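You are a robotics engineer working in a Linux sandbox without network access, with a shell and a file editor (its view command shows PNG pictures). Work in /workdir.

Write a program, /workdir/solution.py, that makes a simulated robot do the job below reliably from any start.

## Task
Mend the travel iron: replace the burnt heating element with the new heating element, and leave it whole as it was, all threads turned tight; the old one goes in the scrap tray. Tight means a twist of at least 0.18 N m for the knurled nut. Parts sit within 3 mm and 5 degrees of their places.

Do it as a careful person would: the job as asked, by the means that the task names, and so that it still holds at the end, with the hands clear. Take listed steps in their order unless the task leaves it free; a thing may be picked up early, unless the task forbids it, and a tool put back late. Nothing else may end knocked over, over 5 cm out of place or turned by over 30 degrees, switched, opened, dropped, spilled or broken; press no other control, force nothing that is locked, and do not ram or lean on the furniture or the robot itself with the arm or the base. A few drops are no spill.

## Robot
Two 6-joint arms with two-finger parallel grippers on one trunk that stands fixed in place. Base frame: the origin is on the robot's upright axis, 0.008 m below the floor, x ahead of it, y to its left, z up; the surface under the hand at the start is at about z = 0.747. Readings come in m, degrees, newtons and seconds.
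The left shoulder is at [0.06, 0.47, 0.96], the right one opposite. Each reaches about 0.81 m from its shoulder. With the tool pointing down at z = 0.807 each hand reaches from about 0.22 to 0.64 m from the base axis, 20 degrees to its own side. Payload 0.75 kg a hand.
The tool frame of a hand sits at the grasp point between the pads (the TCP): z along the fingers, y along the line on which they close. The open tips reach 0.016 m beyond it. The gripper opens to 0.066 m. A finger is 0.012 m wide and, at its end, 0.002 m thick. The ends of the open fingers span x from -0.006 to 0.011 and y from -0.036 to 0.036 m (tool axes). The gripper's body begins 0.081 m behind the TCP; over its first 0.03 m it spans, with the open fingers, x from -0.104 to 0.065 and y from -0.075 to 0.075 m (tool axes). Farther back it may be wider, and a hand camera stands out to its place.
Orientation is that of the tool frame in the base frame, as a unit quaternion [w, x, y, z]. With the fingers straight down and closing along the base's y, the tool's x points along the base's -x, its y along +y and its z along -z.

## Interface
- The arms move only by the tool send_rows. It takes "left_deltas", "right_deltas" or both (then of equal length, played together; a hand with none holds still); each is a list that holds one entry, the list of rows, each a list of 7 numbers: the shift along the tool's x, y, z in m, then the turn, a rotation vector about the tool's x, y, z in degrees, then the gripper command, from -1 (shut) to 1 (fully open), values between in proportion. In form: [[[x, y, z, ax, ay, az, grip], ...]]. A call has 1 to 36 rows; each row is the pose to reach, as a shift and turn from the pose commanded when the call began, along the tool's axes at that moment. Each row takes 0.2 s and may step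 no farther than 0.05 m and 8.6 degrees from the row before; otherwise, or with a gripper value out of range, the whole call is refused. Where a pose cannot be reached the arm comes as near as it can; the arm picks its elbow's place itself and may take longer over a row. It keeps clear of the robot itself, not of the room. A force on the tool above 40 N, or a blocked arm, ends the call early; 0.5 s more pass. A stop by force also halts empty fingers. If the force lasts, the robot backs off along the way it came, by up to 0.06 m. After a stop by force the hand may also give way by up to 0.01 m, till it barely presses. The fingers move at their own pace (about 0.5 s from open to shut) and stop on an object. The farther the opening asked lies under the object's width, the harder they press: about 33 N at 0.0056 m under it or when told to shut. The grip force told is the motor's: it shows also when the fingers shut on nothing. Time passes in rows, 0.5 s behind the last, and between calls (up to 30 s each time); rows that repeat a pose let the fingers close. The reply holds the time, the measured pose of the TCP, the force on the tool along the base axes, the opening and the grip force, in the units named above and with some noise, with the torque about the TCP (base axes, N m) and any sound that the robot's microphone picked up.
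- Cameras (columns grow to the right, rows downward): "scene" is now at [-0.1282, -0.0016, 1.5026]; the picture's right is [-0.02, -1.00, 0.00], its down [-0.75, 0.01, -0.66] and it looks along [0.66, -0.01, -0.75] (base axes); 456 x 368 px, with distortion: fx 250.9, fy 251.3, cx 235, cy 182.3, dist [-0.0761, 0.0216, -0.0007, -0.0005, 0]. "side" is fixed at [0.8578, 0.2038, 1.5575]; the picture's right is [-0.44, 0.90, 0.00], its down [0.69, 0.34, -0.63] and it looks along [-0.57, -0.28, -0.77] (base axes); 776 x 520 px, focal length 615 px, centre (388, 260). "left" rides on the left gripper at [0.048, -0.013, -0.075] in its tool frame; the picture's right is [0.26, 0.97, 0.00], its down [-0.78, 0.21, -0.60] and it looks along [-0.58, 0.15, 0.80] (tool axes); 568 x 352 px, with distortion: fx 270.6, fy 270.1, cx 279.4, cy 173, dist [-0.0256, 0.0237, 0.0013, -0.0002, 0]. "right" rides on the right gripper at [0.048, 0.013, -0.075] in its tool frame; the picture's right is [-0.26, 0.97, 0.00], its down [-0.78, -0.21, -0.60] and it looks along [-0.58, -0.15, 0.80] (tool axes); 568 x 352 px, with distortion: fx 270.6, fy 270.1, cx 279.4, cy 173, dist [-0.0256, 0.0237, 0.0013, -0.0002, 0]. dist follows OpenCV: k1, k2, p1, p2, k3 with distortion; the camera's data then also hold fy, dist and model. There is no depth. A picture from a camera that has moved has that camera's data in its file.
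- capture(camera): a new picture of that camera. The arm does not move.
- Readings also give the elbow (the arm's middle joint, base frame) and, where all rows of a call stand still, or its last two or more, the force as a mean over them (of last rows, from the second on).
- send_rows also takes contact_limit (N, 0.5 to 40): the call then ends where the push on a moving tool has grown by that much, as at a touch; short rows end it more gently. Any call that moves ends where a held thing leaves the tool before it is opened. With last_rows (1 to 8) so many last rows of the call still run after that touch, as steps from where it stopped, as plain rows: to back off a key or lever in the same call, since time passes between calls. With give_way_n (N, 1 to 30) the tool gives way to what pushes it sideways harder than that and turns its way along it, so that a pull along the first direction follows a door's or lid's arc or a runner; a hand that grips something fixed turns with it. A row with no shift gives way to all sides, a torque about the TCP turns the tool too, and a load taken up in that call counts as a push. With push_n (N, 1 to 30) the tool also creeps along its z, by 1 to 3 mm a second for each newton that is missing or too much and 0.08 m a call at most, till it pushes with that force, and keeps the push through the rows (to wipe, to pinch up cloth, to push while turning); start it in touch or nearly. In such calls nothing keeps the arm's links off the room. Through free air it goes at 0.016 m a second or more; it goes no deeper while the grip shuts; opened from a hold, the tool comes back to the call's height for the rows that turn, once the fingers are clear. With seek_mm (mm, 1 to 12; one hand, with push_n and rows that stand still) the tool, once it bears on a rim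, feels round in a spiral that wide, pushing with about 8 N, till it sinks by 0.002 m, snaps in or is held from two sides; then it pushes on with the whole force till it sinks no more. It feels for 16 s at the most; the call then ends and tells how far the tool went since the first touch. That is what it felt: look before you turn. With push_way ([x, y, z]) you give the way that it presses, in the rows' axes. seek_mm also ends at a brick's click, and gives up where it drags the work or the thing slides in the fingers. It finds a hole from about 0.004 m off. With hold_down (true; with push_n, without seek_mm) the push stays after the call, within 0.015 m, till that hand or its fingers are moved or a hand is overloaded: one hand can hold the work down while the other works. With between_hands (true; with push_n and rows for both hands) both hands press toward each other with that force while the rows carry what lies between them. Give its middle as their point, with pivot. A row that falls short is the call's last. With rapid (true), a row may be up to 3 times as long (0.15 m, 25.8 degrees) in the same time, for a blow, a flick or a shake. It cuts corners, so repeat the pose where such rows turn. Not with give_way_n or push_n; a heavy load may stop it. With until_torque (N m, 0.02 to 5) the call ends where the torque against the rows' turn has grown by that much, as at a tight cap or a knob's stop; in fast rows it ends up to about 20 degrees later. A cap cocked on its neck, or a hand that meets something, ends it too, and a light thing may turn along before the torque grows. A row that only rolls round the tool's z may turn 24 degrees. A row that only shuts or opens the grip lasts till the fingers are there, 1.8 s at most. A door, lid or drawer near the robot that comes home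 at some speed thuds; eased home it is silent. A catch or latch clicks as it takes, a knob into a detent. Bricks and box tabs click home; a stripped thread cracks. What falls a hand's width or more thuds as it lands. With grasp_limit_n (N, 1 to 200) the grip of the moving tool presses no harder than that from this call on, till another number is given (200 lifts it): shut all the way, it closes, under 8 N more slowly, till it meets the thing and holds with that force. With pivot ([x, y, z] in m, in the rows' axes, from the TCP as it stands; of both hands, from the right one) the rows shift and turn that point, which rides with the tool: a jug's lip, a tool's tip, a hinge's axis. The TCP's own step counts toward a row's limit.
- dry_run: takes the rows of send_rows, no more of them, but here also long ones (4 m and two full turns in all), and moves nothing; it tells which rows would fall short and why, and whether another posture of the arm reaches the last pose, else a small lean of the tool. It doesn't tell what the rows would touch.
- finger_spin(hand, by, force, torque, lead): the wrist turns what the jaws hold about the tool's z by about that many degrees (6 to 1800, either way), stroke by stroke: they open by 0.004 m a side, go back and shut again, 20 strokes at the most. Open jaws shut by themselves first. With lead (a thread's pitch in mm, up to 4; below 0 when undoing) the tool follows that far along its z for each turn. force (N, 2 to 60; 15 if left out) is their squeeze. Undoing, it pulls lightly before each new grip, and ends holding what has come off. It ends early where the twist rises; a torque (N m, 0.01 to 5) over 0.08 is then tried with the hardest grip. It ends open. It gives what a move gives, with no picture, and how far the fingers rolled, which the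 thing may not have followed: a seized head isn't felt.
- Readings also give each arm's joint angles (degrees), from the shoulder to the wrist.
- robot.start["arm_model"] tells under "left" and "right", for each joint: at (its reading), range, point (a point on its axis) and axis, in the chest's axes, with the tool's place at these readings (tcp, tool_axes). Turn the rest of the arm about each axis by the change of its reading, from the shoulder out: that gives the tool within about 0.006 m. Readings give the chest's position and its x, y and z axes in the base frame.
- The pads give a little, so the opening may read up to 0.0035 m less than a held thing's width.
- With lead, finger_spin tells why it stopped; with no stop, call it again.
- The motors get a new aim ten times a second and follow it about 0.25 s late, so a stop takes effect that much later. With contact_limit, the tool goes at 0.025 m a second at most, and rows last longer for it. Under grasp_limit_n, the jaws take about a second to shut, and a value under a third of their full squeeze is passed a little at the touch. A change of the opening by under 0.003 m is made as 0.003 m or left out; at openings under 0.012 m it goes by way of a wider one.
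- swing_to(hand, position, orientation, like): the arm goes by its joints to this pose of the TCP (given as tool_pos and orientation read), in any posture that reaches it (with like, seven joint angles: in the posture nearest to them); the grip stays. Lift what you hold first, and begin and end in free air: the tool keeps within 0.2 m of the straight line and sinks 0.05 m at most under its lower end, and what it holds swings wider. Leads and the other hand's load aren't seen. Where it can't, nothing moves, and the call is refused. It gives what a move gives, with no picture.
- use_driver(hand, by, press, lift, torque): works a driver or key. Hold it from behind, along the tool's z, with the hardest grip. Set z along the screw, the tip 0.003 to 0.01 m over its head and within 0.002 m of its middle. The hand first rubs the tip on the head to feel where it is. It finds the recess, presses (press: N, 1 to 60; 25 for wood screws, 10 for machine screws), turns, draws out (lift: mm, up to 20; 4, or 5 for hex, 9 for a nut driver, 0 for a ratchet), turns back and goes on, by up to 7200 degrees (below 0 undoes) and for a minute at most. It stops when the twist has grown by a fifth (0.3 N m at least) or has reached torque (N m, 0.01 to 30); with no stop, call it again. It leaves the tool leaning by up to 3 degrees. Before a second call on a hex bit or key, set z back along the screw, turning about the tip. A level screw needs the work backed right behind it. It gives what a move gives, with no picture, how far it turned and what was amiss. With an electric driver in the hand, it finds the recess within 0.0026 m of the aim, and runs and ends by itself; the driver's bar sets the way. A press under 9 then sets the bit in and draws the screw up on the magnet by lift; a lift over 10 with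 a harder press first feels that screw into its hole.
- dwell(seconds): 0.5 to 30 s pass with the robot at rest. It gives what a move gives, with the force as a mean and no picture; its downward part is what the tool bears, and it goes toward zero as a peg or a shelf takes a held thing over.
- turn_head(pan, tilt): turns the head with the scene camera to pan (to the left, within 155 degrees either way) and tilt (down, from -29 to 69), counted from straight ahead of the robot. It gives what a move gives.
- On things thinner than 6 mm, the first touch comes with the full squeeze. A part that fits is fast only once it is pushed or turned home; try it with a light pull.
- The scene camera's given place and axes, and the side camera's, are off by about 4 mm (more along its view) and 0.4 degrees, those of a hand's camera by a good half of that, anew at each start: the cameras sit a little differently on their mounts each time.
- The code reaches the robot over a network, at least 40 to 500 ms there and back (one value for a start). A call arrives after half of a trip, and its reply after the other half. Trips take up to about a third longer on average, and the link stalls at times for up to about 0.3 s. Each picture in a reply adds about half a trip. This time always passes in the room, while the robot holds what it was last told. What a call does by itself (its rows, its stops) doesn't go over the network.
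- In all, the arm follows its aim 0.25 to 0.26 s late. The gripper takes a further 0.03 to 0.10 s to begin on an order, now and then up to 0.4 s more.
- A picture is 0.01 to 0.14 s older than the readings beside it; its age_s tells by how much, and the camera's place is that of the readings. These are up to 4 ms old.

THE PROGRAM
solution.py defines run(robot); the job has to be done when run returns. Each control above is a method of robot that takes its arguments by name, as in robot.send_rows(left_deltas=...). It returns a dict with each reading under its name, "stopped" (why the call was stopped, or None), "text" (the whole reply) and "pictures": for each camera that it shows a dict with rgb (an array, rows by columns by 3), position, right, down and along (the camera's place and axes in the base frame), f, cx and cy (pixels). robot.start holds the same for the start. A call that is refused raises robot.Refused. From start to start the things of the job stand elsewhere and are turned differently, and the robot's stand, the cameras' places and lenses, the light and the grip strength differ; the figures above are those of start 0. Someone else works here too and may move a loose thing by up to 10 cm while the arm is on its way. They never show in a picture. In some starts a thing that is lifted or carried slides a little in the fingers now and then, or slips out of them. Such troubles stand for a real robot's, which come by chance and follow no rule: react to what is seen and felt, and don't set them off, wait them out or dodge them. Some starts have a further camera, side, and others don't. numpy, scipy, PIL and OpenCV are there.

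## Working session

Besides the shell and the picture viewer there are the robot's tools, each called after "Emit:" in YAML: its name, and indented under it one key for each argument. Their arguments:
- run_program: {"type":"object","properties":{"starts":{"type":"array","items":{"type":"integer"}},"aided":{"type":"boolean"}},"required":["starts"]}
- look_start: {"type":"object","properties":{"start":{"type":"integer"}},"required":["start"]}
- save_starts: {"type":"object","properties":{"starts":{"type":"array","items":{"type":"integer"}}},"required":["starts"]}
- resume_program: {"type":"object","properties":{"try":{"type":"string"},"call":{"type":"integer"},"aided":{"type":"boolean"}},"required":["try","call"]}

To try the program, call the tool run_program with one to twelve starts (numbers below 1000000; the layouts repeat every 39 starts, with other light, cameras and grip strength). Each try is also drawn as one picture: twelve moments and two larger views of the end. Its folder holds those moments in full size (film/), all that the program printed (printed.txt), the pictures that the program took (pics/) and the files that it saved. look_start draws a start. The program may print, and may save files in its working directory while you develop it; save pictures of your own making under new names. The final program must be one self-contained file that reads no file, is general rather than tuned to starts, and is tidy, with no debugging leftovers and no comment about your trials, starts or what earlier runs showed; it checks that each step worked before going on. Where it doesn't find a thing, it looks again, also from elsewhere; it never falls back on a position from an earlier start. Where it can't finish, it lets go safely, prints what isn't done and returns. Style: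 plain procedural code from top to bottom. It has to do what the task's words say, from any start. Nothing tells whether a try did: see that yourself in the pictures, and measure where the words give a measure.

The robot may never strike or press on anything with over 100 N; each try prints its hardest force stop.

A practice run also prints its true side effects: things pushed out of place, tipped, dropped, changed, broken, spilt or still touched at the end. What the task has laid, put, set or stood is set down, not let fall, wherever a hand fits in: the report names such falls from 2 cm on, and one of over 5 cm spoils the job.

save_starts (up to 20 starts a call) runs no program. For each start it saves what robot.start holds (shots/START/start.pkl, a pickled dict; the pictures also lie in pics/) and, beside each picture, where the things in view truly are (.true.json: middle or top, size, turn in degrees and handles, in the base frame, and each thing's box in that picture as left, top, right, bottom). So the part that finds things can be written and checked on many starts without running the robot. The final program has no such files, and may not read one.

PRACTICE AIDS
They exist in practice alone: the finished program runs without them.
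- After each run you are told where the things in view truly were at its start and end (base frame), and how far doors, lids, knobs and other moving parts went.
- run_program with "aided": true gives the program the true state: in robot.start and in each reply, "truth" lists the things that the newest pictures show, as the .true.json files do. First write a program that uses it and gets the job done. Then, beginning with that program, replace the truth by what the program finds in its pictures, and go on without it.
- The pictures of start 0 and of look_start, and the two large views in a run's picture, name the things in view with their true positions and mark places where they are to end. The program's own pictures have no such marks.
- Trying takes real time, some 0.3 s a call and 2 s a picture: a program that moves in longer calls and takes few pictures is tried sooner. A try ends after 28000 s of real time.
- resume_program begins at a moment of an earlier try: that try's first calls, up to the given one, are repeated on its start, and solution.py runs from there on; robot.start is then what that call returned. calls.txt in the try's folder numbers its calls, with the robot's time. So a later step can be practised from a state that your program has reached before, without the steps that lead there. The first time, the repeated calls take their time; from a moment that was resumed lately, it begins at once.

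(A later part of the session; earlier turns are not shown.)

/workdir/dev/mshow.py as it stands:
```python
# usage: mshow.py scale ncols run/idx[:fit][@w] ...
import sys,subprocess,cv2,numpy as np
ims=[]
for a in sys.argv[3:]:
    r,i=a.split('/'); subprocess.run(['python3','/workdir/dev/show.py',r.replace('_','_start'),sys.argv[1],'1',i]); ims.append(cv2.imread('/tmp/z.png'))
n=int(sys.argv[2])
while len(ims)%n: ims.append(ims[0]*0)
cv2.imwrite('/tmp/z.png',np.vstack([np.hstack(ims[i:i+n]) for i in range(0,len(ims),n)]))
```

```bash
cd /workdir && cat src/e_arms.py src/j_job.py; cat dev/tr.sh dev/t_plan.py
```

```text
# ---------------------------------------------------------------- arms

SHOULDER = np.array([0.06, -0.47, 0.96])
UPPER_ARM, ELBOW_SET, FOREARM, WRIST = 0.30585, 11.227, 0.3, 0.1997
MIRROR = {"left": np.diag([1.0, -1, 1, 1]), "right": np.eye(4)}
STIFFNESS = np.array([0.75, 4.6, 4.0, 1.3, 2.5, 0.18])  # N m per degree
WIDEST = 0.066
# The fingertips lie beside the tool's z. Their own z is the line from the wrist's centre.
TIPS = shift(0.004, 0, 0.016) @ turn("y", 1.062)


def shoulder_of(arm):
    return apply(MIRROR[arm.hand], SHOULDER)


def tool_at(hand, joints):
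    """Forward kinematics."""
    pose = (shift(*SHOULDER) @ turn("z", joints[0]) @ turn("y", joints[1] + ELBOW_SET) @ shift(0, 0, UPPER_ARM)
            @ turn("y", joints[2] - ELBOW_SET) @ shift(0, 0, FOREARM)
            @ turn("z", joints[3]) @ turn("y", joints[4]) @ turn("z", joints[5]) @ shift(0, 0, WRIST))
    return MIRROR[hand] @ pose @ MIRROR[hand]


def joints_for(hand, pose):
    """Inverse kinematics, elbow up. Out of reach, the arm is stretched."""
    pose = MIRROR[hand] @ pose @ MIRROR[hand]
    wrist = pose[:3, 3] - WRIST * pose[:3, 2] - SHOULDER
    span = min(length(wrist), 0.6005)
    slope = bearing([wrist[2], length(wrist[:2])])
    upper, fore = (np.degrees(np.arccos(np.clip((a * a + span * span - b * b) / (2 * a * span), -1, 1)))
                   for a, b in ((UPPER_ARM, FOREARM), (FOREARM, UPPER_ARM)))
    rest = turn("y", -slope - fore) @ turn("z", -bearing(wrist)) @ pose
    return np.array([bearing(wrist), slope - upper - ELBOW_SET, upper + fore + ELBOW_SET,
                     bearing(rest[:2, 2]), tilt_of(rest), bearing(rest[2, :2] * [-1, 1])])


def spin_of(arm, pose):
    """How far the last joint is rolled from its middle at this pose, clockwise as seen along the tool."""
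    return joints_for(arm.hand, pose)[5] * MIRROR[arm.hand][1, 1]


def note(arm, reply):
    """Keep the arm's readings from a reply."""
    pose = shift(*reply[arm.hand + "_tool_pos"])
    pose[:3, :3] = Rotation.from_quat(np.roll(reply[arm.hand + "_orientation"], -1)).as_matrix()
    arm.joints = joints_for(arm.hand, pose)
    arm.opening = reply[arm.hand + "_opening"]
    arm.force, arm.moment = np.array(reply[arm.hand + "_force"]), np.array(reply[arm.hand + "_moment"])
    arm.heard += reply.get("heard") or ""


def where(arm):
    return tool_at(arm.hand, arm.joints + arm.offsets)


def meant(arm):
    """Where the tool was last sent."""
    return tool_at(arm.hand, arm.goal + arm.offsets)


def droop(joints):
    """How far each joint sags under its aim, and how far friction makes it trail."""
    reach = np.sin(np.radians([joints[1] + ELBOW_SET, joints[1] + joints[2]])) @ [UPPER_ARM, FOREARM]
    return np.array([0, 2.3 * reach, 0.45, 0, 0, 0]), np.array([0.08, 1.6 * reach, 0.3, 0.2, 0.2, 0.2])


def renew_aim(arm):
    """In free air, tell the arm its aim outright: rows only add to the last one, so their errors add up."""
    pose = tool_at(arm.hand, arm.aim)
    with suppress(arm.robot.Refused):
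        note(arm, arm.robot.swing_to(
            hand=arm.hand, position=pose[:3, 3].tolist(), like=np.insert(arm.aim, 2, 0).tolist(),
            orientation=np.roll(Rotation.from_matrix(pose[:3, :3]).as_quat(), 1).tolist()))
        arm.jolted = False


def halt_here(arm):
    arm.aim, arm.goal, arm.push, arm.jolted = arm.joints - droop(arm.joints)[0], arm.joints, 0, True


def send(arm, steps, **options):
    """Send rows with the present grip. Tells why the call was stopped, if it was."""
    rows = [[*map(float, step), float(np.clip(2 * arm.grip / WIDEST - 1, -1, 1))] for step in steps]
    try:
        reply = arm.robot.send_rows(**{arm.hand + "_deltas": [rows]}, **options)
    except arm.robot.Refused:
        halt_here(arm)
        raise
    note(arm, reply)
    if reply["stopped"]:
        halt_here(arm)
    return reply["stopped"]


def play(arm, aims):
    for first in range(0, len(aims), 28):
        origin, batch = inverse(tool_at(arm.hand, arm.aim)), aims[first:first + 28]
        stopped = send(arm, [to_step(origin @ tool_at(arm.hand, aim)) for aim in batch])
        if stopped:
            raise Trouble(stopped)
        arm.aim = batch[-1]


def between(hand, start, end, shares):
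    """Poses on a straight line, along which the wrist turns as its joints allow."""
    a, b = joints_for(hand, start), joints_for(hand, end)
    poses = [tool_at(hand, a + share * (b - a)) for share in shares]
    for pose, share in zip(poses, shares):
        pose[:3, 3] = start[:3, 3] + share * (end[:3, 3] - start[:3, 3])
    return poses


def glide(arm, *poses, pace=0.025, push=0):
    """Move straight through the poses, leading the joints by their sag and friction.

    The last pose is leant on with push newtons, downward.
    """
    path, start = [], meant(arm)
    for end in poses:
        change = joints_for(arm.hand, end) - joints_for(arm.hand, start)
        turning = np.abs(change[[0, 3, 5]]).sum() + abs(change[[1, 2, 4]].sum())
        count = int(max(length(gap(start, end)[:3]) / pace, turning / 4.5, abs(push - arm.push) / 4)) + 1
        even = np.arange(1, count + 1) / count
        path += between(arm.hand, start, end, even * even * (3 - 2 * even))
        start = end
    aims = []
    for pose, force in zip(path, np.linspace(arm.push, push, len(path) + 1)[1:]):
        joints = joints_for(arm.hand, pose) - arm.offsets
        sag, trail = droop(joints)
        arm.goal, arm.slack = joints, np.clip(arm.slack + 6 * (joints - arm.goal), -trail, trail)
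        heights = np.array([tool_at(arm.hand, joints + nudge)[2, 3] for nudge in np.eye(7, 6)])
        aims.append(joints - sag + arm.slack - force * np.degrees(heights[:6] - heights[6]) / STIFFNESS)
    arm.push = push
    play(arm, aims + aims[-1:])


def check_arrival(arm, pose, within):
    """Where the arm falls short of a pose, that pose is not planned for again."""
    if length(gap(where(arm), pose)[:3]) > within:
        arm.barred.append(joints_for(arm.hand, pose))
        halt_here(arm)
        raise Trouble(f"the {arm.hand} arm can't get to {pose[:3, 3].round(2)}")


def home_in(arm, pose, within):
    """Come down to the pose again and again till the readings agree. Gives the trim that this took."""
    trim = np.zeros(6)
    for attempt in range(12):
        glide(arm, raised(nudged(pose, trim), 0.012), nudged(pose, trim), pace=0.005)
        check_arrival(arm, nudged(pose, trim), 0.015)
        miss = gap(where(arm), pose)
        if length(miss[:2]) < within and abs(miss[2]) < 0.002:
            break
        trim += miss / (1.3 + 0.6 * attempt)
    return trim


def touch_down(arm, depth):
    """Lower the tool by steps till it is held up, and tell whether it was. The arm is stiffer near its shoulder."""
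    reach = length((where(arm)[:3, 3] - shoulder_of(arm))[:2])
    count, free = int(depth / np.clip(0.028 * reach ** 2, 0.0012, 0.004)) + 1, arm.force[2]
    for _ in range(count):
        level = where(arm)[2, 3]
        glide(arm, raised(meant(arm), -depth / count), pace=0.0025)
        if where(arm)[2, 3] > level - depth / count / 2 and arm.force[2] > max(free, 2) + 3.5:
            return True
    return False


def roll(arm, angle, pace=8.4, about=TIPS, **options):
    """Turn the wrist alone, clockwise as seen along the tool. Tells whether that was stopped."""
    angles = np.linspace(0, angle, int(abs(angle) / pace) + 2)[1:]
    steps = [about @ turn("z", part) @ inverse(about) for part in angles]
    arm.aim, arm.goal = (joints_for(arm.hand, tool_at(arm.hand, joints) @ steps[-1]) for joints in (arm.aim, arm.goal))
    return send(arm, [[*step[:3, 3], *about[:3, 2] * part] for step, part in zip(steps, angles)], **options)


def set_grip(arm, opening, **options):
    arm.grip = opening
    send(arm, np.zeros((2, 6)), **options)


# ---------------------------------------------------------------- the job

def survey(cell, name):
    search(cell, name)
    map_table(cell, head_view(cell))


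STEPS = (
    ("finding the iron", search, "sole"),
    ("measuring the arms against the iron", calibrate, "sole"),
    ("finding the new element", survey, "new element"),
    ("pulling the handle off", take_off, "handle"),
    ("undoing the nut", take_off, "nut"),
    ("lifting the hood off", take_off, "hood"),
    ("putting the burnt element in the scrap tray", scrap, "burnt element"),
    ("fitting the new element", put_on, "new element"),
    ("fitting the hood", put_on, "hood"),
    ("starting the nut on its thread", put_on, "nut"),
    ("turning the nut tight", tighten, "nut"),
    ("pressing the handle home", put_on, "handle"),
)


def begin(robot):
    cell = Record(robot=robot, arms=[], poses={}, size=1.0, table=0.745, lost=set(), tray=None, clutter=np.zeros((0, 3)),
                  probes=0, stack=["sole", "burnt element", "hood", "nut", "handle"])
    for hand in HANDS:
        arm = Record(robot=robot, hand=hand, offsets=np.zeros(6), slack=0, grip=WIDEST, held=None, heard="", barred=[])
        note(arm, robot.start)
        halt_here(arm)
        arm.mount = arm.stated_mount = inverse(where(arm)) @ make_view(robot.start["pictures"][hand]).pose
        cell.arms.append(arm)
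    return cell


def on_pins(cell, name):
    own = inverse(cell.poses["sole"]) @ cell.poses[name]
    off = apply(own - np.eye(4), MIDDLES[name] * cell.size)
    return (length(off[:2]) < 0.005 and abs(off[2]) < (0.012 if name in ("nut", "handle") else 0.004)
            and tilt_of(own) < 10 and (name == "nut" or abs(yaw_of(own)) < 5))


def empty_hand(cell, arm):
    if arm.held and grips(cell, arm, arm.held, 0.014):
        park(cell, arm)
    elif arm.grip < WIDEST:
        cell.lost |= {arm.held} - {None}
        let_go(cell, arm)


def recover(cell):
    """After trouble, empty the hands and find what has been lost."""
    for arm in cell.arms:
        empty_hand(cell, arm)
    for name in [name for name in MODELS if name in cell.lost]:
        search(cell, name)
        if name not in cell.stack and on_pins(cell, name):
            cell.stack.append(name)
            cell.poses[name] = cell.poses["sole"]


def persist(cell, words, step, name):
    """Try a step till it works. Tells whether it did."""
    for _ in range(7):
        try:
            recover(cell)
            step(cell, name)
            return True
        except (Trouble, cell.robot.Refused) as trouble:
            print(f"While {words}: {trouble}")
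    return False


def run(robot):
    cell = begin(robot)
    for number, step in enumerate(STEPS):
        if not persist(cell, *step):
            print("Not done:", "; ".join(words for words, _, _ in STEPS[number:]))
            break
    else:
        print("The iron is mended.")
    for arm in cell.arms:
        with suppress(Trouble, robot.Refused):
            empty_hand(cell, arm)
        with suppress(Trouble, robot.Refused):
            go_home(cell, arm)


#!/bin/bash
# tr.sh run from to [all]
awk -v a=$2 -v b=$3 '$1>=a && $1<=b' /workdir/runs/$1/trace.txt | if [ -z "$4" ]; then grep -v '^[0-9]*    \. .*[0-9]  $'; else cat; fi | sed 's/burnt element/bur/g; s/new element/new/g; s/  */ /g; s/ron sole plate/sole/; s/send_ //' | cut -c1-170
import sys; sys.path.insert(0,'/workdir/dev')
from lib import *
import lib; lib.LOG=lib.LOGP=lambda *a:None
def show(cell,name):
    for k in range(4):
        t=time.time(); goal=cell.poses['sole']
        try: m=plan_move(cell,name,[goal])
        except Trouble as e: print('   ',e,'%.1fs'%(time.time()-t)); return
        print('   ',m.arm.hand,'lean %.0f'%tilt_of(m.grasp@DOWN),'tool tilt %.0f -> %.0f'%(tilt_of(cell.poses[name]@m.grasp@DOWN),tilt_of(m.place@m.grasp@DOWN)),middle_of(cell,name),'->',middle_of(cell,name,m.place),'tilt %.0f'%tilt_of(m.place),'cost %.0f'%m.cost,'GOAL' if m.place is goal else '','%.1fs'%(time.time()-t))
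        if m.place is goal: return
        cell.poses[name]=m.place
if __name__=='__main__':
  for r,name in (('028_start6','nut'),('028_start1','handle')):
    S=pickle.load(open(f'runs/{r}/states.pkl','rb')); i,cell=pickle.loads(S[max(S)]); print(r,name); show(cell,name)
  for r in ('028_start1','028_start6','028_start9','028_start10'):
    S=pickle.load(open(f'runs/{r}/states.pkl','rb'))
    for n in S:
        i,cell=pickle.loads(S[n])
        if i==7: print(r); show(cell,'new element'); break
```

```bash
cd /workdir && cat dev/trace.py; ls runs/035_start34 | head -20; grep -n "met something" runs/035_start34/printed.txt | head; wc -l runs/035_start34/*.txt
```

```text
import pickle as _pk, time as _tm
np.set_printoptions(precision=1,suppress=True,linewidth=200)
_T=dict(pics=[],n=0,last=None,truth=None,f=open('trace.txt','w'))
def LOG(*a): print(_T['n'],*a,file=_T['f'],flush=True)
def LOGP(*a): pass
MM=np.array([1e3,1e3,1e3,1,1,1])
def TRUE(*names):
    for t in _T['truth'] or []:
        if any(n.split()[0] in t['name'] for n in names): LOG('  true',t['name'][-14:],t['centre'],t['yaw'],t['tilt'],t['foot_top_z'])
class _Robot:
    def __init__(s,r): s.r=r; s.start=r.start; s.Refused=r.Refused
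    def __getattr__(s,n):
        def f(**kw):
            
            try: r=getattr(s.r,n)(**kw)
            except s.Refused as e: LOG('REFUSED',n,e); raise
            _T['n']+=1; _T['truth']=r.get('truth')
            if n=='capture':
                p=dict(r['pictures'][kw['camera']]); p['rgb']=cv2.imencode('.png',p['rgb'])[1]
                _T['pics'].append(dict(pic=p,cam=kw['camera'],n=_T['n'],truth=r.get('truth'),fits=[]))
            elif n not in('dry_run','turn_head'):
                h=kw.get('hand') or ('left' if 'left_deltas' in kw else 'right')
                LOG('   .',n[:5],h[0],'t%.0f'%r['t'],np.array(r[h+'_tool_pos'])*1e3,'q5',r[h+'_joint angles'][6],'F',r[h+'_force'],'Mz',r[h+'_moment'][2],'op%.1f'%(r[h+'_opening']*1e3),r[h+'_finger_force'],'STOP '+r['stopped'] if r['stopped'] else '','HEARD '+r['heard'] if r.get('heard') else '')
            return r
        return f
def _wrap():
    G=globals()
    def deco(n,after):
        o=G[n]
        def f(*a,**k):
            r=o(*a,**k); after(r,*a,**k); return r
        G[n]=f
    def a_fit(r,cell,view,poses,spread,pivot=None):
        n=list(poses)[0]; m=shift(*MIDDLES[n]*cell.size)
        if not _T.get('quiet'): LOG(' fit',len(_T['pics'])-1,'+'.join(poses),'%.2f'%r[1],gap(poses[n]@m,r[0][n]@m)*MM,'tilt%.1f'%tilt_of(r[0][n]),*['ERR %s %.0f t%d'%((apply(r[0][n],MIDDLES[n]*cell.size)-t['centre'])*1e3,wrap(yaw_of(r[0][n])-t['yaw']),t['tilt']) for t in _T['truth'] or [] if n.split()[0] in t['name']])
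        _T['pics'][-1]['fits'].append(dict(guess=dict(poses),poses=r[0],score=r[1],size=cell.size,camera=view.pose,spread=spread,quiet=_T.get('quiet'),blinds=[([k for k,v in {**MODELS,**FINGERS}.items() if v is m][0],p) for m,p in view.blinds]))
    deco('fit',a_fit)
    rec=G['recognise']
    def recognise(*a):
        _T['quiet']=True
        try: return rec(*a)
        finally: _T['quiet']=False
    G['recognise']=recognise
    deco('home_in',lambda r,arm,pose,within:LOG(' home_in miss',gap(where(arm),pose)*MM,'trim',r*MM,'q',arm.joints))
    deco('fit_offsets',lambda r,cell,*s:LOG(' calib size %.4f table %.4f'%(cell.size,cell.table),*[a.offsets for a in cell.arms]))
    def step(n):
        o=G[n]
        def f(*a,**k):
            LOG(n,*[x if isinstance(x,str) else getattr(x,'hand','') for x in a])
            return o(*a,**k)
        G[n]=f
    for n in 'find_tray search take_hold lift set_down park pull_handle undo_nut recover insert'.split():
        if n in G: step(n)
    _T['states']={}
    def top(i,o):
        def f(cell,name):
            st=Record(**{k:v for k,v in vars(cell).items() if k!='robot'}); st.arms=[Record(**{k:v for k,v in vars(a).items() if k!='robot'}) for a in cell.arms]
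            _T['states'][_T['n']]=_pk.dumps((i,st)); _pk.dump(_T['states'],open('states.pkl','wb'))
            LOG('STEP',i,o.__name__,name)
            try: return o(cell,name)
            except Trouble as e: LOG('TROUBLE',e); raise
        return f
    G['STEPS']=[(w,top(i,o),n) for i,(w,o,n) in enumerate(G['STEPS'])]
    if '_RESUME' in G:
        import zlib,base64
        i,st=_pk.loads(zlib.decompress(base64.b64decode(_RESUME[1]))); G['STEPS']=G['STEPS'][i:_RESUME[2]]; _T['n']=_RESUME[0]
        def begin(robot):
            st.robot=robot
            for a in st.arms: a.robot=robot; a.barred=getattr(a,'barred',[])
            return st
        G['begin']=begin
    o=G['run']
    def run(robot):
        t=_tm.time(); c=_tm.process_time()
        try: o(_Robot(robot))
        finally:
            LOG('END wall %.0f cpu %.0f pics %d'%(_tm.time()-t,_tm.process_time()-c,len(_T['pics']))); _pk.dump(_T['pics'],open('log.pkl','wb'))
    G['run']=run
_wrap()
calls.txt
film
film.png
log.pkl
pics
printed.txt
solution.py
states.pkl
trace.txt
1:While fitting the new element: the fingers met something on their way to the new element
2:While fitting the new element: the fingers met something on their way to the new element
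3:While fitting the new element: the fingers met something on their way to the new element
4:While fitting the new element: the fingers met something on their way to the new element
5:While fitting the new element: the fingers met something on their way to the new element
6:While fitting the new element: the fingers met something on their way to the new element
7:While fitting the new element: the fingers met something on their way to the new element
  446 runs/035_start34/calls.txt
    8 runs/035_start34/printed.txt
  774 runs/035_start34/trace.txt
 1228 total
```

```bash
cd /workdir && grep -n "STEP 7\|TROUBLE" runs/035_start34/trace.txt | head -20; a=$(grep "STEP 7" runs/035_start34/trace.txt | head -1 | cut -d' ' -f1); dev/tr.sh 035_start34 $a $((a+42)) all
```

```text
459:296 STEP 7 put_on new element
486:315 TROUBLE the fingers met something on their way to the new element
510:321 STEP 7 put_on new element
534:337 TROUBLE the fingers met something on their way to the new element
558:343 STEP 7 put_on new element
581:358 TROUBLE the fingers met something on their way to the new element
605:364 STEP 7 put_on new element
629:380 TROUBLE the fingers met something on their way to the new element
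653:386 STEP 7 put_on new element
676:401 TROUBLE the fingers met something on their way to the new element
700:407 STEP 7 put_on new element
723:422 TROUBLE the fingers met something on their way to the new element
747:428 STEP 7 put_on new element
770:443 TROUBLE the fingers met something on their way to the new element
296 recover 
296 STEP 7 put_on new
297 . l t654 [ 298.9 579.3 1026.2] q5 2.7 F [-5.2, -2.4, -4.6] Mz 0.0 op66.0 0.1 
298 . swing l t655 [ 298.9 579.3 1026.2] q5 2.7 F [-6.0, -3.2, -4.0] Mz -0.02 op66.0 0.0 
299 . r t661 [314.9 -19.9 813.5] q5 32.0 F [1.8, 1.6, 4.4] Mz 0.01 op66.0 0.0 
300 . r t662 [314.8 -20.2 812.3] q5 32.0 F [0.7, -0.6, 2.8] Mz -0.05 op66.0 0.0 
301 . swing r t663 [314.9 -20.3 811.4] q5 32.0 F [-0.7, -2.0, 2.1] Mz -0.03 op66.0 0.0 
302 fit 43 sole 0.77 [-0.9 3.4 -0.1 -0. 0. 0. ] tilt0.1 ERR [1.3 1.7 1.8] 0 t0
302 take_hold right new 
303 . r t669 [ 318.3 -307.2 828. ] q5 -65.1 F [6.4, 3.8, -3.0] Mz -0.08 op66.0 0.1 
304 . r t672 [ 318. -335.9 814.9] q5 -77.0 F [0.4, 0.9, 4.6] Mz -0.04 op66.0 0.2 
305 . swing r t672 [ 317.8 -335.9 814.6] q5 -77.0 F [-2.2, -0.2, 2.3] Mz -0.03 op66.0 0.1 
306 fit 44 new 0.57 [ 1.1 3.5 -4.8 2.3 0.3 1.4] tilt1.3 ERR [ 1.8 5. -5.6] 1 t1
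306 fit 44 new 0.57 [ 0.4 9.9 -16.7 2.2 0.2 1.4] tilt1.1 ERR [ 1.8 5. -5.4] 1 t1
306 fit 44 new 0.69 [ -0.9 11.6 -21.9 -0.2 -0.3 0.1] tilt1.3 ERR [1.1 0.3 1.3] -0 t1
306 fit 44 new 0.57 [ 0.1 0. -0.4 0.3 0.1 0. ] tilt1.6 ERR [ 1.9 5.1 -5.9] 1 t1
306 fit 44 new 0.57 [ 0. 0. -0.3 0.3 0.1 0. ] tilt1.4 ERR [ 1.8 5. -5.7] 1 t1
306 fit 44 new 0.57 [ 0.7 4.7 -6.9 2.5 0.6 1.3] tilt1.3 ERR [ 1.8 5. -5.6] 1 t1
307 . r t675 [ 310.7 -304.5 784.4] q5 -76.8 F [-4.5, -2.8, 3.2] Mz 0.07 op66.0 0.0 
308 . r t676 [ 310.1 -303.6 772. ] q5 -77.3 F [-0.4, -1.0, 3.4] Mz 0.04 op66.0 0.0 
309 . r t678 [ 310.5 -305. 773.4] q5 -77.8 F [1.4, 0.8, 4.2] Mz 0.06 op66.0 0.0 
310 . r t680 [ 309.8 -304.5 772.4] q5 -77.7 F [1.8, 0.9, 3.6] Mz 0.11 op66.0 0.1 
310 home_in miss [-0.4 -0.2 -0.3 -0.1 0.2 0. ] trim [-1.1 -0.6 -0.6 -0. 0.3 -0.1] q [ 32.8 16.9 132.3 2.1 30.2 -77.6]
311 . r t681 [ 309. -304.9 770. ] q5 -77.7 F [-0.4, -0.6, 4.0] Mz 0.09 op66.0 0.0 
312 . r t682 [ 309.1 -304.8 767.9] q5 -77.7 F [-1.1, 0.6, 3.7] Mz 0.07 op66.0 0.1 
313 . r t683 [ 309.2 -304.7 765.5] q5 -77.7 F [-0.6, -1.1, 3.2] Mz 0.09 op66.0 0.1 
314 . r t684 [ 309.8 -304.5 763.3] q5 -77.7 F [0.6, 0.2, 4.2] Mz 0.09 op66.0 0.1 
315 . r t685 [ 309.9 -304.5 763.1] q5 -77.7 F [-2.4, -3.1, 18.5] Mz 0.08 op66.0 0.0 
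315 TROUBLE the fingers met something on their way to the new
315 recover 
315 search new
316 . r t691 [ 201. -351.6 966.1] q5 10.9 F [-1.4, -1.0, -3.1] Mz 0.03 op66.0 0.1 
317 . swing r t692 [ 201. -351.6 966.1] q5 10.9 F [-1.8, -2.8, -4.4] Mz 0.04 op66.0 0.1 
318 candidate 0.68 0.61 [ 311. -312.6 751.7]
318 candidate 0.68 0.61 [ 311.1 -312.6 751.6]
318 candidate 0.68 0.62 [ 310.8 -312.8 752.2]
318 candidate 0.46 0.53 [ 314.8 -298.7 732. ]
318 candidate 0.43 0.55 [ 293.3 -303.8 771.3]
318 candidate 0.22 0.27 [ 266.1 -303.2 749.5]
318 candidate 0.25 0.24 [ 259.4 -306.1 769.3]
318 candidate 0.28 0.30 [ 324.8 -268.2 753.9]
318 candidate 0.32 0.27 [ 306. -282.5 786.4]
318 candidate 0.49 0.63 [ 321.8 -320.6 727.5]
318 candidate 0.46 0.56 [ 304.3 -308.8 756.3]
319 . r t697 [ 253. -334.6 867.7] q5 5.5 F [-3.3, -1.8, 1.9] Mz -0.05 op66.0 0.1 
320 . swing r t698 [ 253.1 -334.5 867.7] q5 5.5 F [-0.3, -1.6, 1.6] Mz -0.05 op66.0 0.1 
321 fit 46 new 0.69 [-0.2 0.5 1.4 -0.8 -1.7 -0.5] tilt1.3 ERR [ 0.6 1.7 -0.5] -0 t1
321 fit 46 new 0.69 [ 6.5 2.6 -10.5 -0.8 -1.6 -0.5] tilt1.3 ERR [ 0.6 1.7 -0.3] -0 t1
321 fit 46 new 0.69 [ 13.2 4.6 -22.4 -0.8 -1.6 -0.5] tilt1.3 ERR [ 0.5 1.6 -0.2] -0 t1
321 fit 46 new 0.69 [-0. 0. -0. -0.1 -0. -0. ] tilt1.3 ERR [ 0.6 1.7 -0.5] -0 t1
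321 fit 46 new 0.69 [ 0.1 0.1 -0.1 -0. -0.1 -0. ] tilt1.3 ERR [ 0.6 1.7 -0.5] -0 t1
321 fit 46 new 0.69 [ 0.1 0.1 -0.2 0. -0.2 -0. ] tilt1.3 ERR [ 0.6 1.7 -0.4] -0 t1
321 STEP 7 put_on new
322 . r t703 [315.4 -15.8 812.2] q5 32.3 F [-0.8, -1.4, 1.7] Mz -0.03 op66.0 0.1 
323 . swing r t703 [315.2 -16. 811.8] q5 32.3 F [1.1, 2.5, 2.5] Mz -0.08 op66.0 0.0 
324 fit 47 sole 0.77 [ 0.2 -0.1 -0.1 -0. 0. -0.1] tilt0.1 ERR [1.5 1.6 1.7] 0 t0
324 take_hold right new 
325 . r t710 [ 318.5 -306.8 829. ] q5 -65.0 F [6.2, 5.0, -3.3] Mz -0.06 op66.0 0.1 
326 . r t712 [ 319.6 -336.6 814.5] q5 -76.7 F [1.7, 0.7, 2.7] Mz 0.05 op66.0 0.2 
327 . swing r t713 [ 319. -336.8 814.3] q5 -76.7 F [-0.4, -0.1, 0.6] Mz 0.06 op66.0 0.0 
328 fit 48 new 0.56 [ 1. 3.2 -4.3 1.8 0. 1.3] tilt0.7 ERR [ 1.6 4.9 -4.8] 1 t1
328 fit 48 new 0.56 [ 0.3 9.7 -16.2 1.7 -0.1 1.3] tilt0.5 ERR [ 1.6 4.9 -4.7] 1 t1
328 fit 48 new 0.69 [ -1. 11.6 -22.1 -0.1 -0.5 0.1] tilt1.3 ERR [1.1 0.3 1.5] -0 t1
328 fit 48 new 0.56 [ 0. 0. -0.3 0.2 -0. 0. ] tilt0.8 ERR [ 1.7 4.9 -5. ] 1 t1
328 fit 48 new 0.56 [ 0.1 -0. -0.4 0.4 0.2 0. ] tilt0.9 ERR [ 1.7 4.9 -5. ] 1 t1
328 fit 48 new 0.56 [ 0.5 4.6 -6.2 1.8 0.5 1.2] tilt0.6 ERR [ 1.6 4.9 -4.7] 1 t1
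329 . r t715 [ 310.6 -303. 785.7] q5 -75.9 F [-5.1, -2.0, 3.5] Mz 0.07 op66.0 0.1 
330 . r t717 [ 310.6 -303.1 773.6] q5 -76.4 F [2.0, 0.6, 2.5] Mz -0.01 op66.0 0.1 
331 . r t719 [ 309.9 -305.6 773.1] q5 -76.7 F [1.4, 2.0, 3.4] Mz 0.08 op66.0 0.1 
332 . r t721 [ 309.5 -304.9 773.6] q5 -75.7 F [2.1, 0.2, 4.1] Mz 0.05 op66.0 0.0 
332 home_in miss [-0.1 0.2 -0.8 -0.1 0.4 0.3] trim [-1.2 -0.8 -0.8 -0.1 0.1 -0.1] q [ 33.2 16.6 132.5 1. 30.3 -75.9]
333 . r t722 [ 309. -304.4 770.7] q5 -75.7 F [1.2, 0.7, 3.8] Mz 0.09 op66.0 0.2 
334 . r t723 [ 309.1 -304.5 768.3] q5 -75.7 F [0.5, 0.0, 4.3] Mz 0.1 op66.0 0.0 
335 . r t724 [ 309.1 -304.4 765.8] q5 -75.7 F [1.2, 0.9, 3.5] Mz 0.09 op66.0 0.0 
336 . r t725 [ 309.1 -304.3 763.6] q5 -75.8 F [0.1, 0.0, 6.1] Mz 0.06 op66.0 0.0 
337 . r t726 [ 309.2 -304.3 763.5] q5 -75.8 F [-1.2, -0.3, 13.5] Mz 0.07 op66.0 0.1 
337 TROUBLE the fingers met something on their way to the new
337 recover 
337 search new
338 . r t732 [ 200.9 -351.4 965. ] q5 11.0 F [0.3, -0.4, -4.4] Mz 0.0 op66.0 0.1 
```

```bash
cd /workdir && cat src/f_seeing.py; python3 dev/mshow.py 2 2 035_34/44:0@380 035_34/44:2@380
```

```text
# ---------------------------------------------------------------- seeing

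# How far off a guess may be: shift and turn along the base axes or, in the hand, the tool's.
LEVEL = np.array([0.008, 0.008, 0.0002, 0.05, 0.05, 6])
LYING = np.array([0.008, 0.008, 0.0003, 0.2, 0.2, 6])
LOOSE = np.array([0.008, 0.008, 0.008, 6, 6, 6])
ON_PINS = np.array([0.0003, 0.0003, 0.004, 0, 0, 0])
IN_HAND = np.array([0.001, 0.0005, 0.0001, 0.05, 0.2, 1])
SLIDING = np.array([0.005, 0.0005, 0.004, 0.5, 10, 2])
# The share of its contours that a part must show where it is expected.
CONVINCING = {**dict.fromkeys(MODELS, 0.45), "sole": 0.39, "burnt element": 0.38}


def lose(cell, name, words):
    """Note that a part, or the iron with it, has to be searched for. Gives the trouble to raise."""
    cell.lost.add("sole" if name in cell.stack else name)
    return Trouble(words)


def middle_of(cell, name, pose=None):
    return apply(cell.poses[name] if pose is None else pose, MIDDLES[name] * cell.size)


def fingers_seen(mount, opening):
    return [(FINGERS[side], inverse(mount) @ shift(0, side * opening / 2, 0)) for side in (1, -1)]


def parts_seen(cell, camera, poses):
    return [(MODELS[name], inverse(camera) @ pose @ scaled(cell.size)) for name, pose in poses.items()]


def hand_view(arm):
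    """A new picture from the hand, with the camera's pose corrected."""
    view = make_view(arm.robot.capture(camera=arm.hand)["pictures"][arm.hand])
    arm.joints = joints_for(arm.hand, view.pose @ inverse(arm.stated_mount))
    view.pose, view.blinds = where(arm) @ arm.mount, fingers_seen(arm.mount, arm.opening)
    return view


def fit(cell, view, poses, spread, pivot=None):
    """Fit parts, by name and guessed pose, as one body. Gives their poses and the share of contour found."""
    if pivot is None:
        pivot = shift(*np.mean([middle_of(cell, *part) for part in poses.items()], 0))
    others = view.blinds + parts_seen(cell, view.pose, {name: cell.poses[name] for name in cell.stack if name not in poses})

    def placed(x):
        change = pivot @ to_pose(x * spread) @ inverse(pivot)
        return {name: change @ pose for name, pose in poses.items()}

    x, (samples,) = align([view], lambda x: parts_seen(cell, view.pose, placed(x)) + others)
    weight = samples.weight * (samples.body < len(poses))
    return placed(x), weight @ samples.support / (weight.sum() + 3)


def lying(cell, name, spot, attitude):
    """The part's pose on the table, turned so, with its middle over the spot."""
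    sized = attitude @ scaled(cell.size)
    lowest = apply(sized, MODELS[name].points)[:, 2].min()
    return shift(*(spot[:2] - apply(sized, MIDDLES[name])[:2]), cell.table - lowest) @ attitude


def settled(cell, name, pose):
    """The pose flat on the table that this one comes close to, or None."""
    for face in FACES[name]:
        rest = lying(cell, name, middle_of(cell, name, pose), turn("z", yaw_of(pose @ inverse(face))) @ face)
        if length(apply(rest - pose, MODELS[name].points)).max() < 0.005:
            return rest


def clearly_better(name, share, plain_share):
    """Whether a freer fit beats the plain one. Glints on the nut's chamfer easily pass for a tilt."""
    return share > plain_share + (0.2 if name == "nut" and plain_share > CONVINCING[name] else 0.07)


def see_load(cell, arm):
    """Take a picture and find how the held part sits in the fingers. Gives the view."""
    view, name = hand_view(arm), arm.held
    fits = [fit(cell, view, {name: where(arm) @ arm.hold}, spread, where(arm) @ shift(0, 0, 0.008))
            for spread in (IN_HAND, SLIDING)]
    poses, share = fits[int(clearly_better(name, fits[1][1], fits[0][1]))]
    view.shows_load = share > CONVINCING[name]
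    if view.shows_load:
        arm.hold = inverse(where(arm)) @ poses[name]
    view.blinds += parts_seen(cell, view.pose, poses)
    return view


def nearer(cell, view, name, pose, height):
    """The part's pose moved toward the camera till it is that much higher."""
    to_camera = view.pose[:3, 3] - middle_of(cell, name, pose)
    return shift(*to_camera * height / to_camera[2]) @ pose


def fit_loose(cell, view, name):
    """Fit a part that may lie any way. A fit from too far off sticks to inner edges, so begin nearer as well."""
    fits = [fit(cell, view, {name: nearer(cell, view, name, cell.poses[name], height)}, LOOSE)
            for height in (0, 0.012, 0.024)]
    return max((fit(cell, view, poses, LOOSE) for poses, _ in fits), key=lambda found: found[1])


def locate(cell, arm, name):
    """Find a part with the hand's camera, from where the hand is. The iron is found as a whole."""
    view = see_load(cell, arm) if arm.held else hand_view(arm)
    if name in cell.stack:
        poses, share = fit(cell, view, {part: cell.poses[part] for part in cell.stack}, LEVEL)
    else:
        poses, share = fit_loose(cell, view, name)
        for rest in (settled(cell, name, cell.poses[name]), settled(cell, name, poses[name])):
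            if rest is not None:
                level, level_share = fit(cell, view, {name: rest}, LYING)
                if not clearly_better(name, share, level_share):
                    poses, share = level, level_share
                    break
    if share < CONVINCING[name]:
        raise lose(cell, name, f"the {name} is not where it was")
    cell.poses.update(poses)
    return view


def height_on_pins(cell, arm, name):
    """See how high over its seat the topmost part of the iron stands."""
    view = locate(cell, arm, "sole")
    poses, share = fit(cell, view, {name: cell.poses[name]}, ON_PINS)
    if share < CONVINCING[name]:
        cell.stack.remove(name)
        raise lose(cell, name, f"the {name} is not on the iron")
    height = gap(cell.poses["sole"], poses[name])[2]
    cell.poses[name] = raised(cell.poses["sole"], height if height > 0.002 else 0)
    LOG('on pins', name, height * 1e3)
    return height


def fit_mount(arm, views):
    """Find how the camera truly sits on the hand, from the outlines of the open fingers."""
    def mount(x):
        return arm.stated_mount @ to_pose(x * [0.002, 0.002, 0.003, 0.25, 0.25, 0.25])

    x, _ = align(views, lambda x: fingers_seen(mount(x), WIDEST))
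    arm.mount = mount(x)


def fit_offsets(cell, sightings, touches):
    """Find the joints' offsets and the iron's size and place.

    Sightings are (arm, joints, the iron's pose in the camera if its size were 1), touches of the table (arm, joints).
    """
    middle, guess = shift(0, 0, 0.04), cell.poses["sole"]
    guess = shift(*guess[:2, 3], cell.table) @ turn("z", yaw_of(guess))

    def unpack(x):
        offsets = dict(zip(HANDS, x[:12].reshape(2, 6) * [1, 0.5, 0.7, 2, 2, 2.5]))
        return offsets, 1 + 0.06 * x[12], nudged(guess, [*x[13:16] * 0.015, 0, 0, x[16] * 10])

    def misses(x):
        offsets, size, iron = unpack(x)
        seen = [gap(iron @ middle, tool_at(arm.hand, joints + offsets[arm.hand]) @ arm.mount
                    @ scaled(size) @ pose @ scaled(1 / size) @ middle) / [0.0005, 0.0005, 0.0006, 0.25, 0.25, 0.25]
                for arm, joints, pose in sightings]
        felt = [gap(iron, tool_at(arm.hand, joints + offsets[arm.hand]) @ TIPS)[2] / 0.0002 for arm, joints in touches]
        return np.r_[np.ravel(seen), felt]

    x = least_squares(lambda x: np.r_[misses(x), x], np.zeros(17), loss="soft_l1", f_scale=2).x
    if np.abs(misses(x)).max() > 10:
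        raise Trouble("the measures of the iron disagree")
    offsets, cell.size, iron = unpack(x)
    for arm in cell.arms:
        arm.offsets = offsets[arm.hand]
    cell.table = iron[2, 3]
    cell.poses.update({name: iron for name in cell.stack})
```

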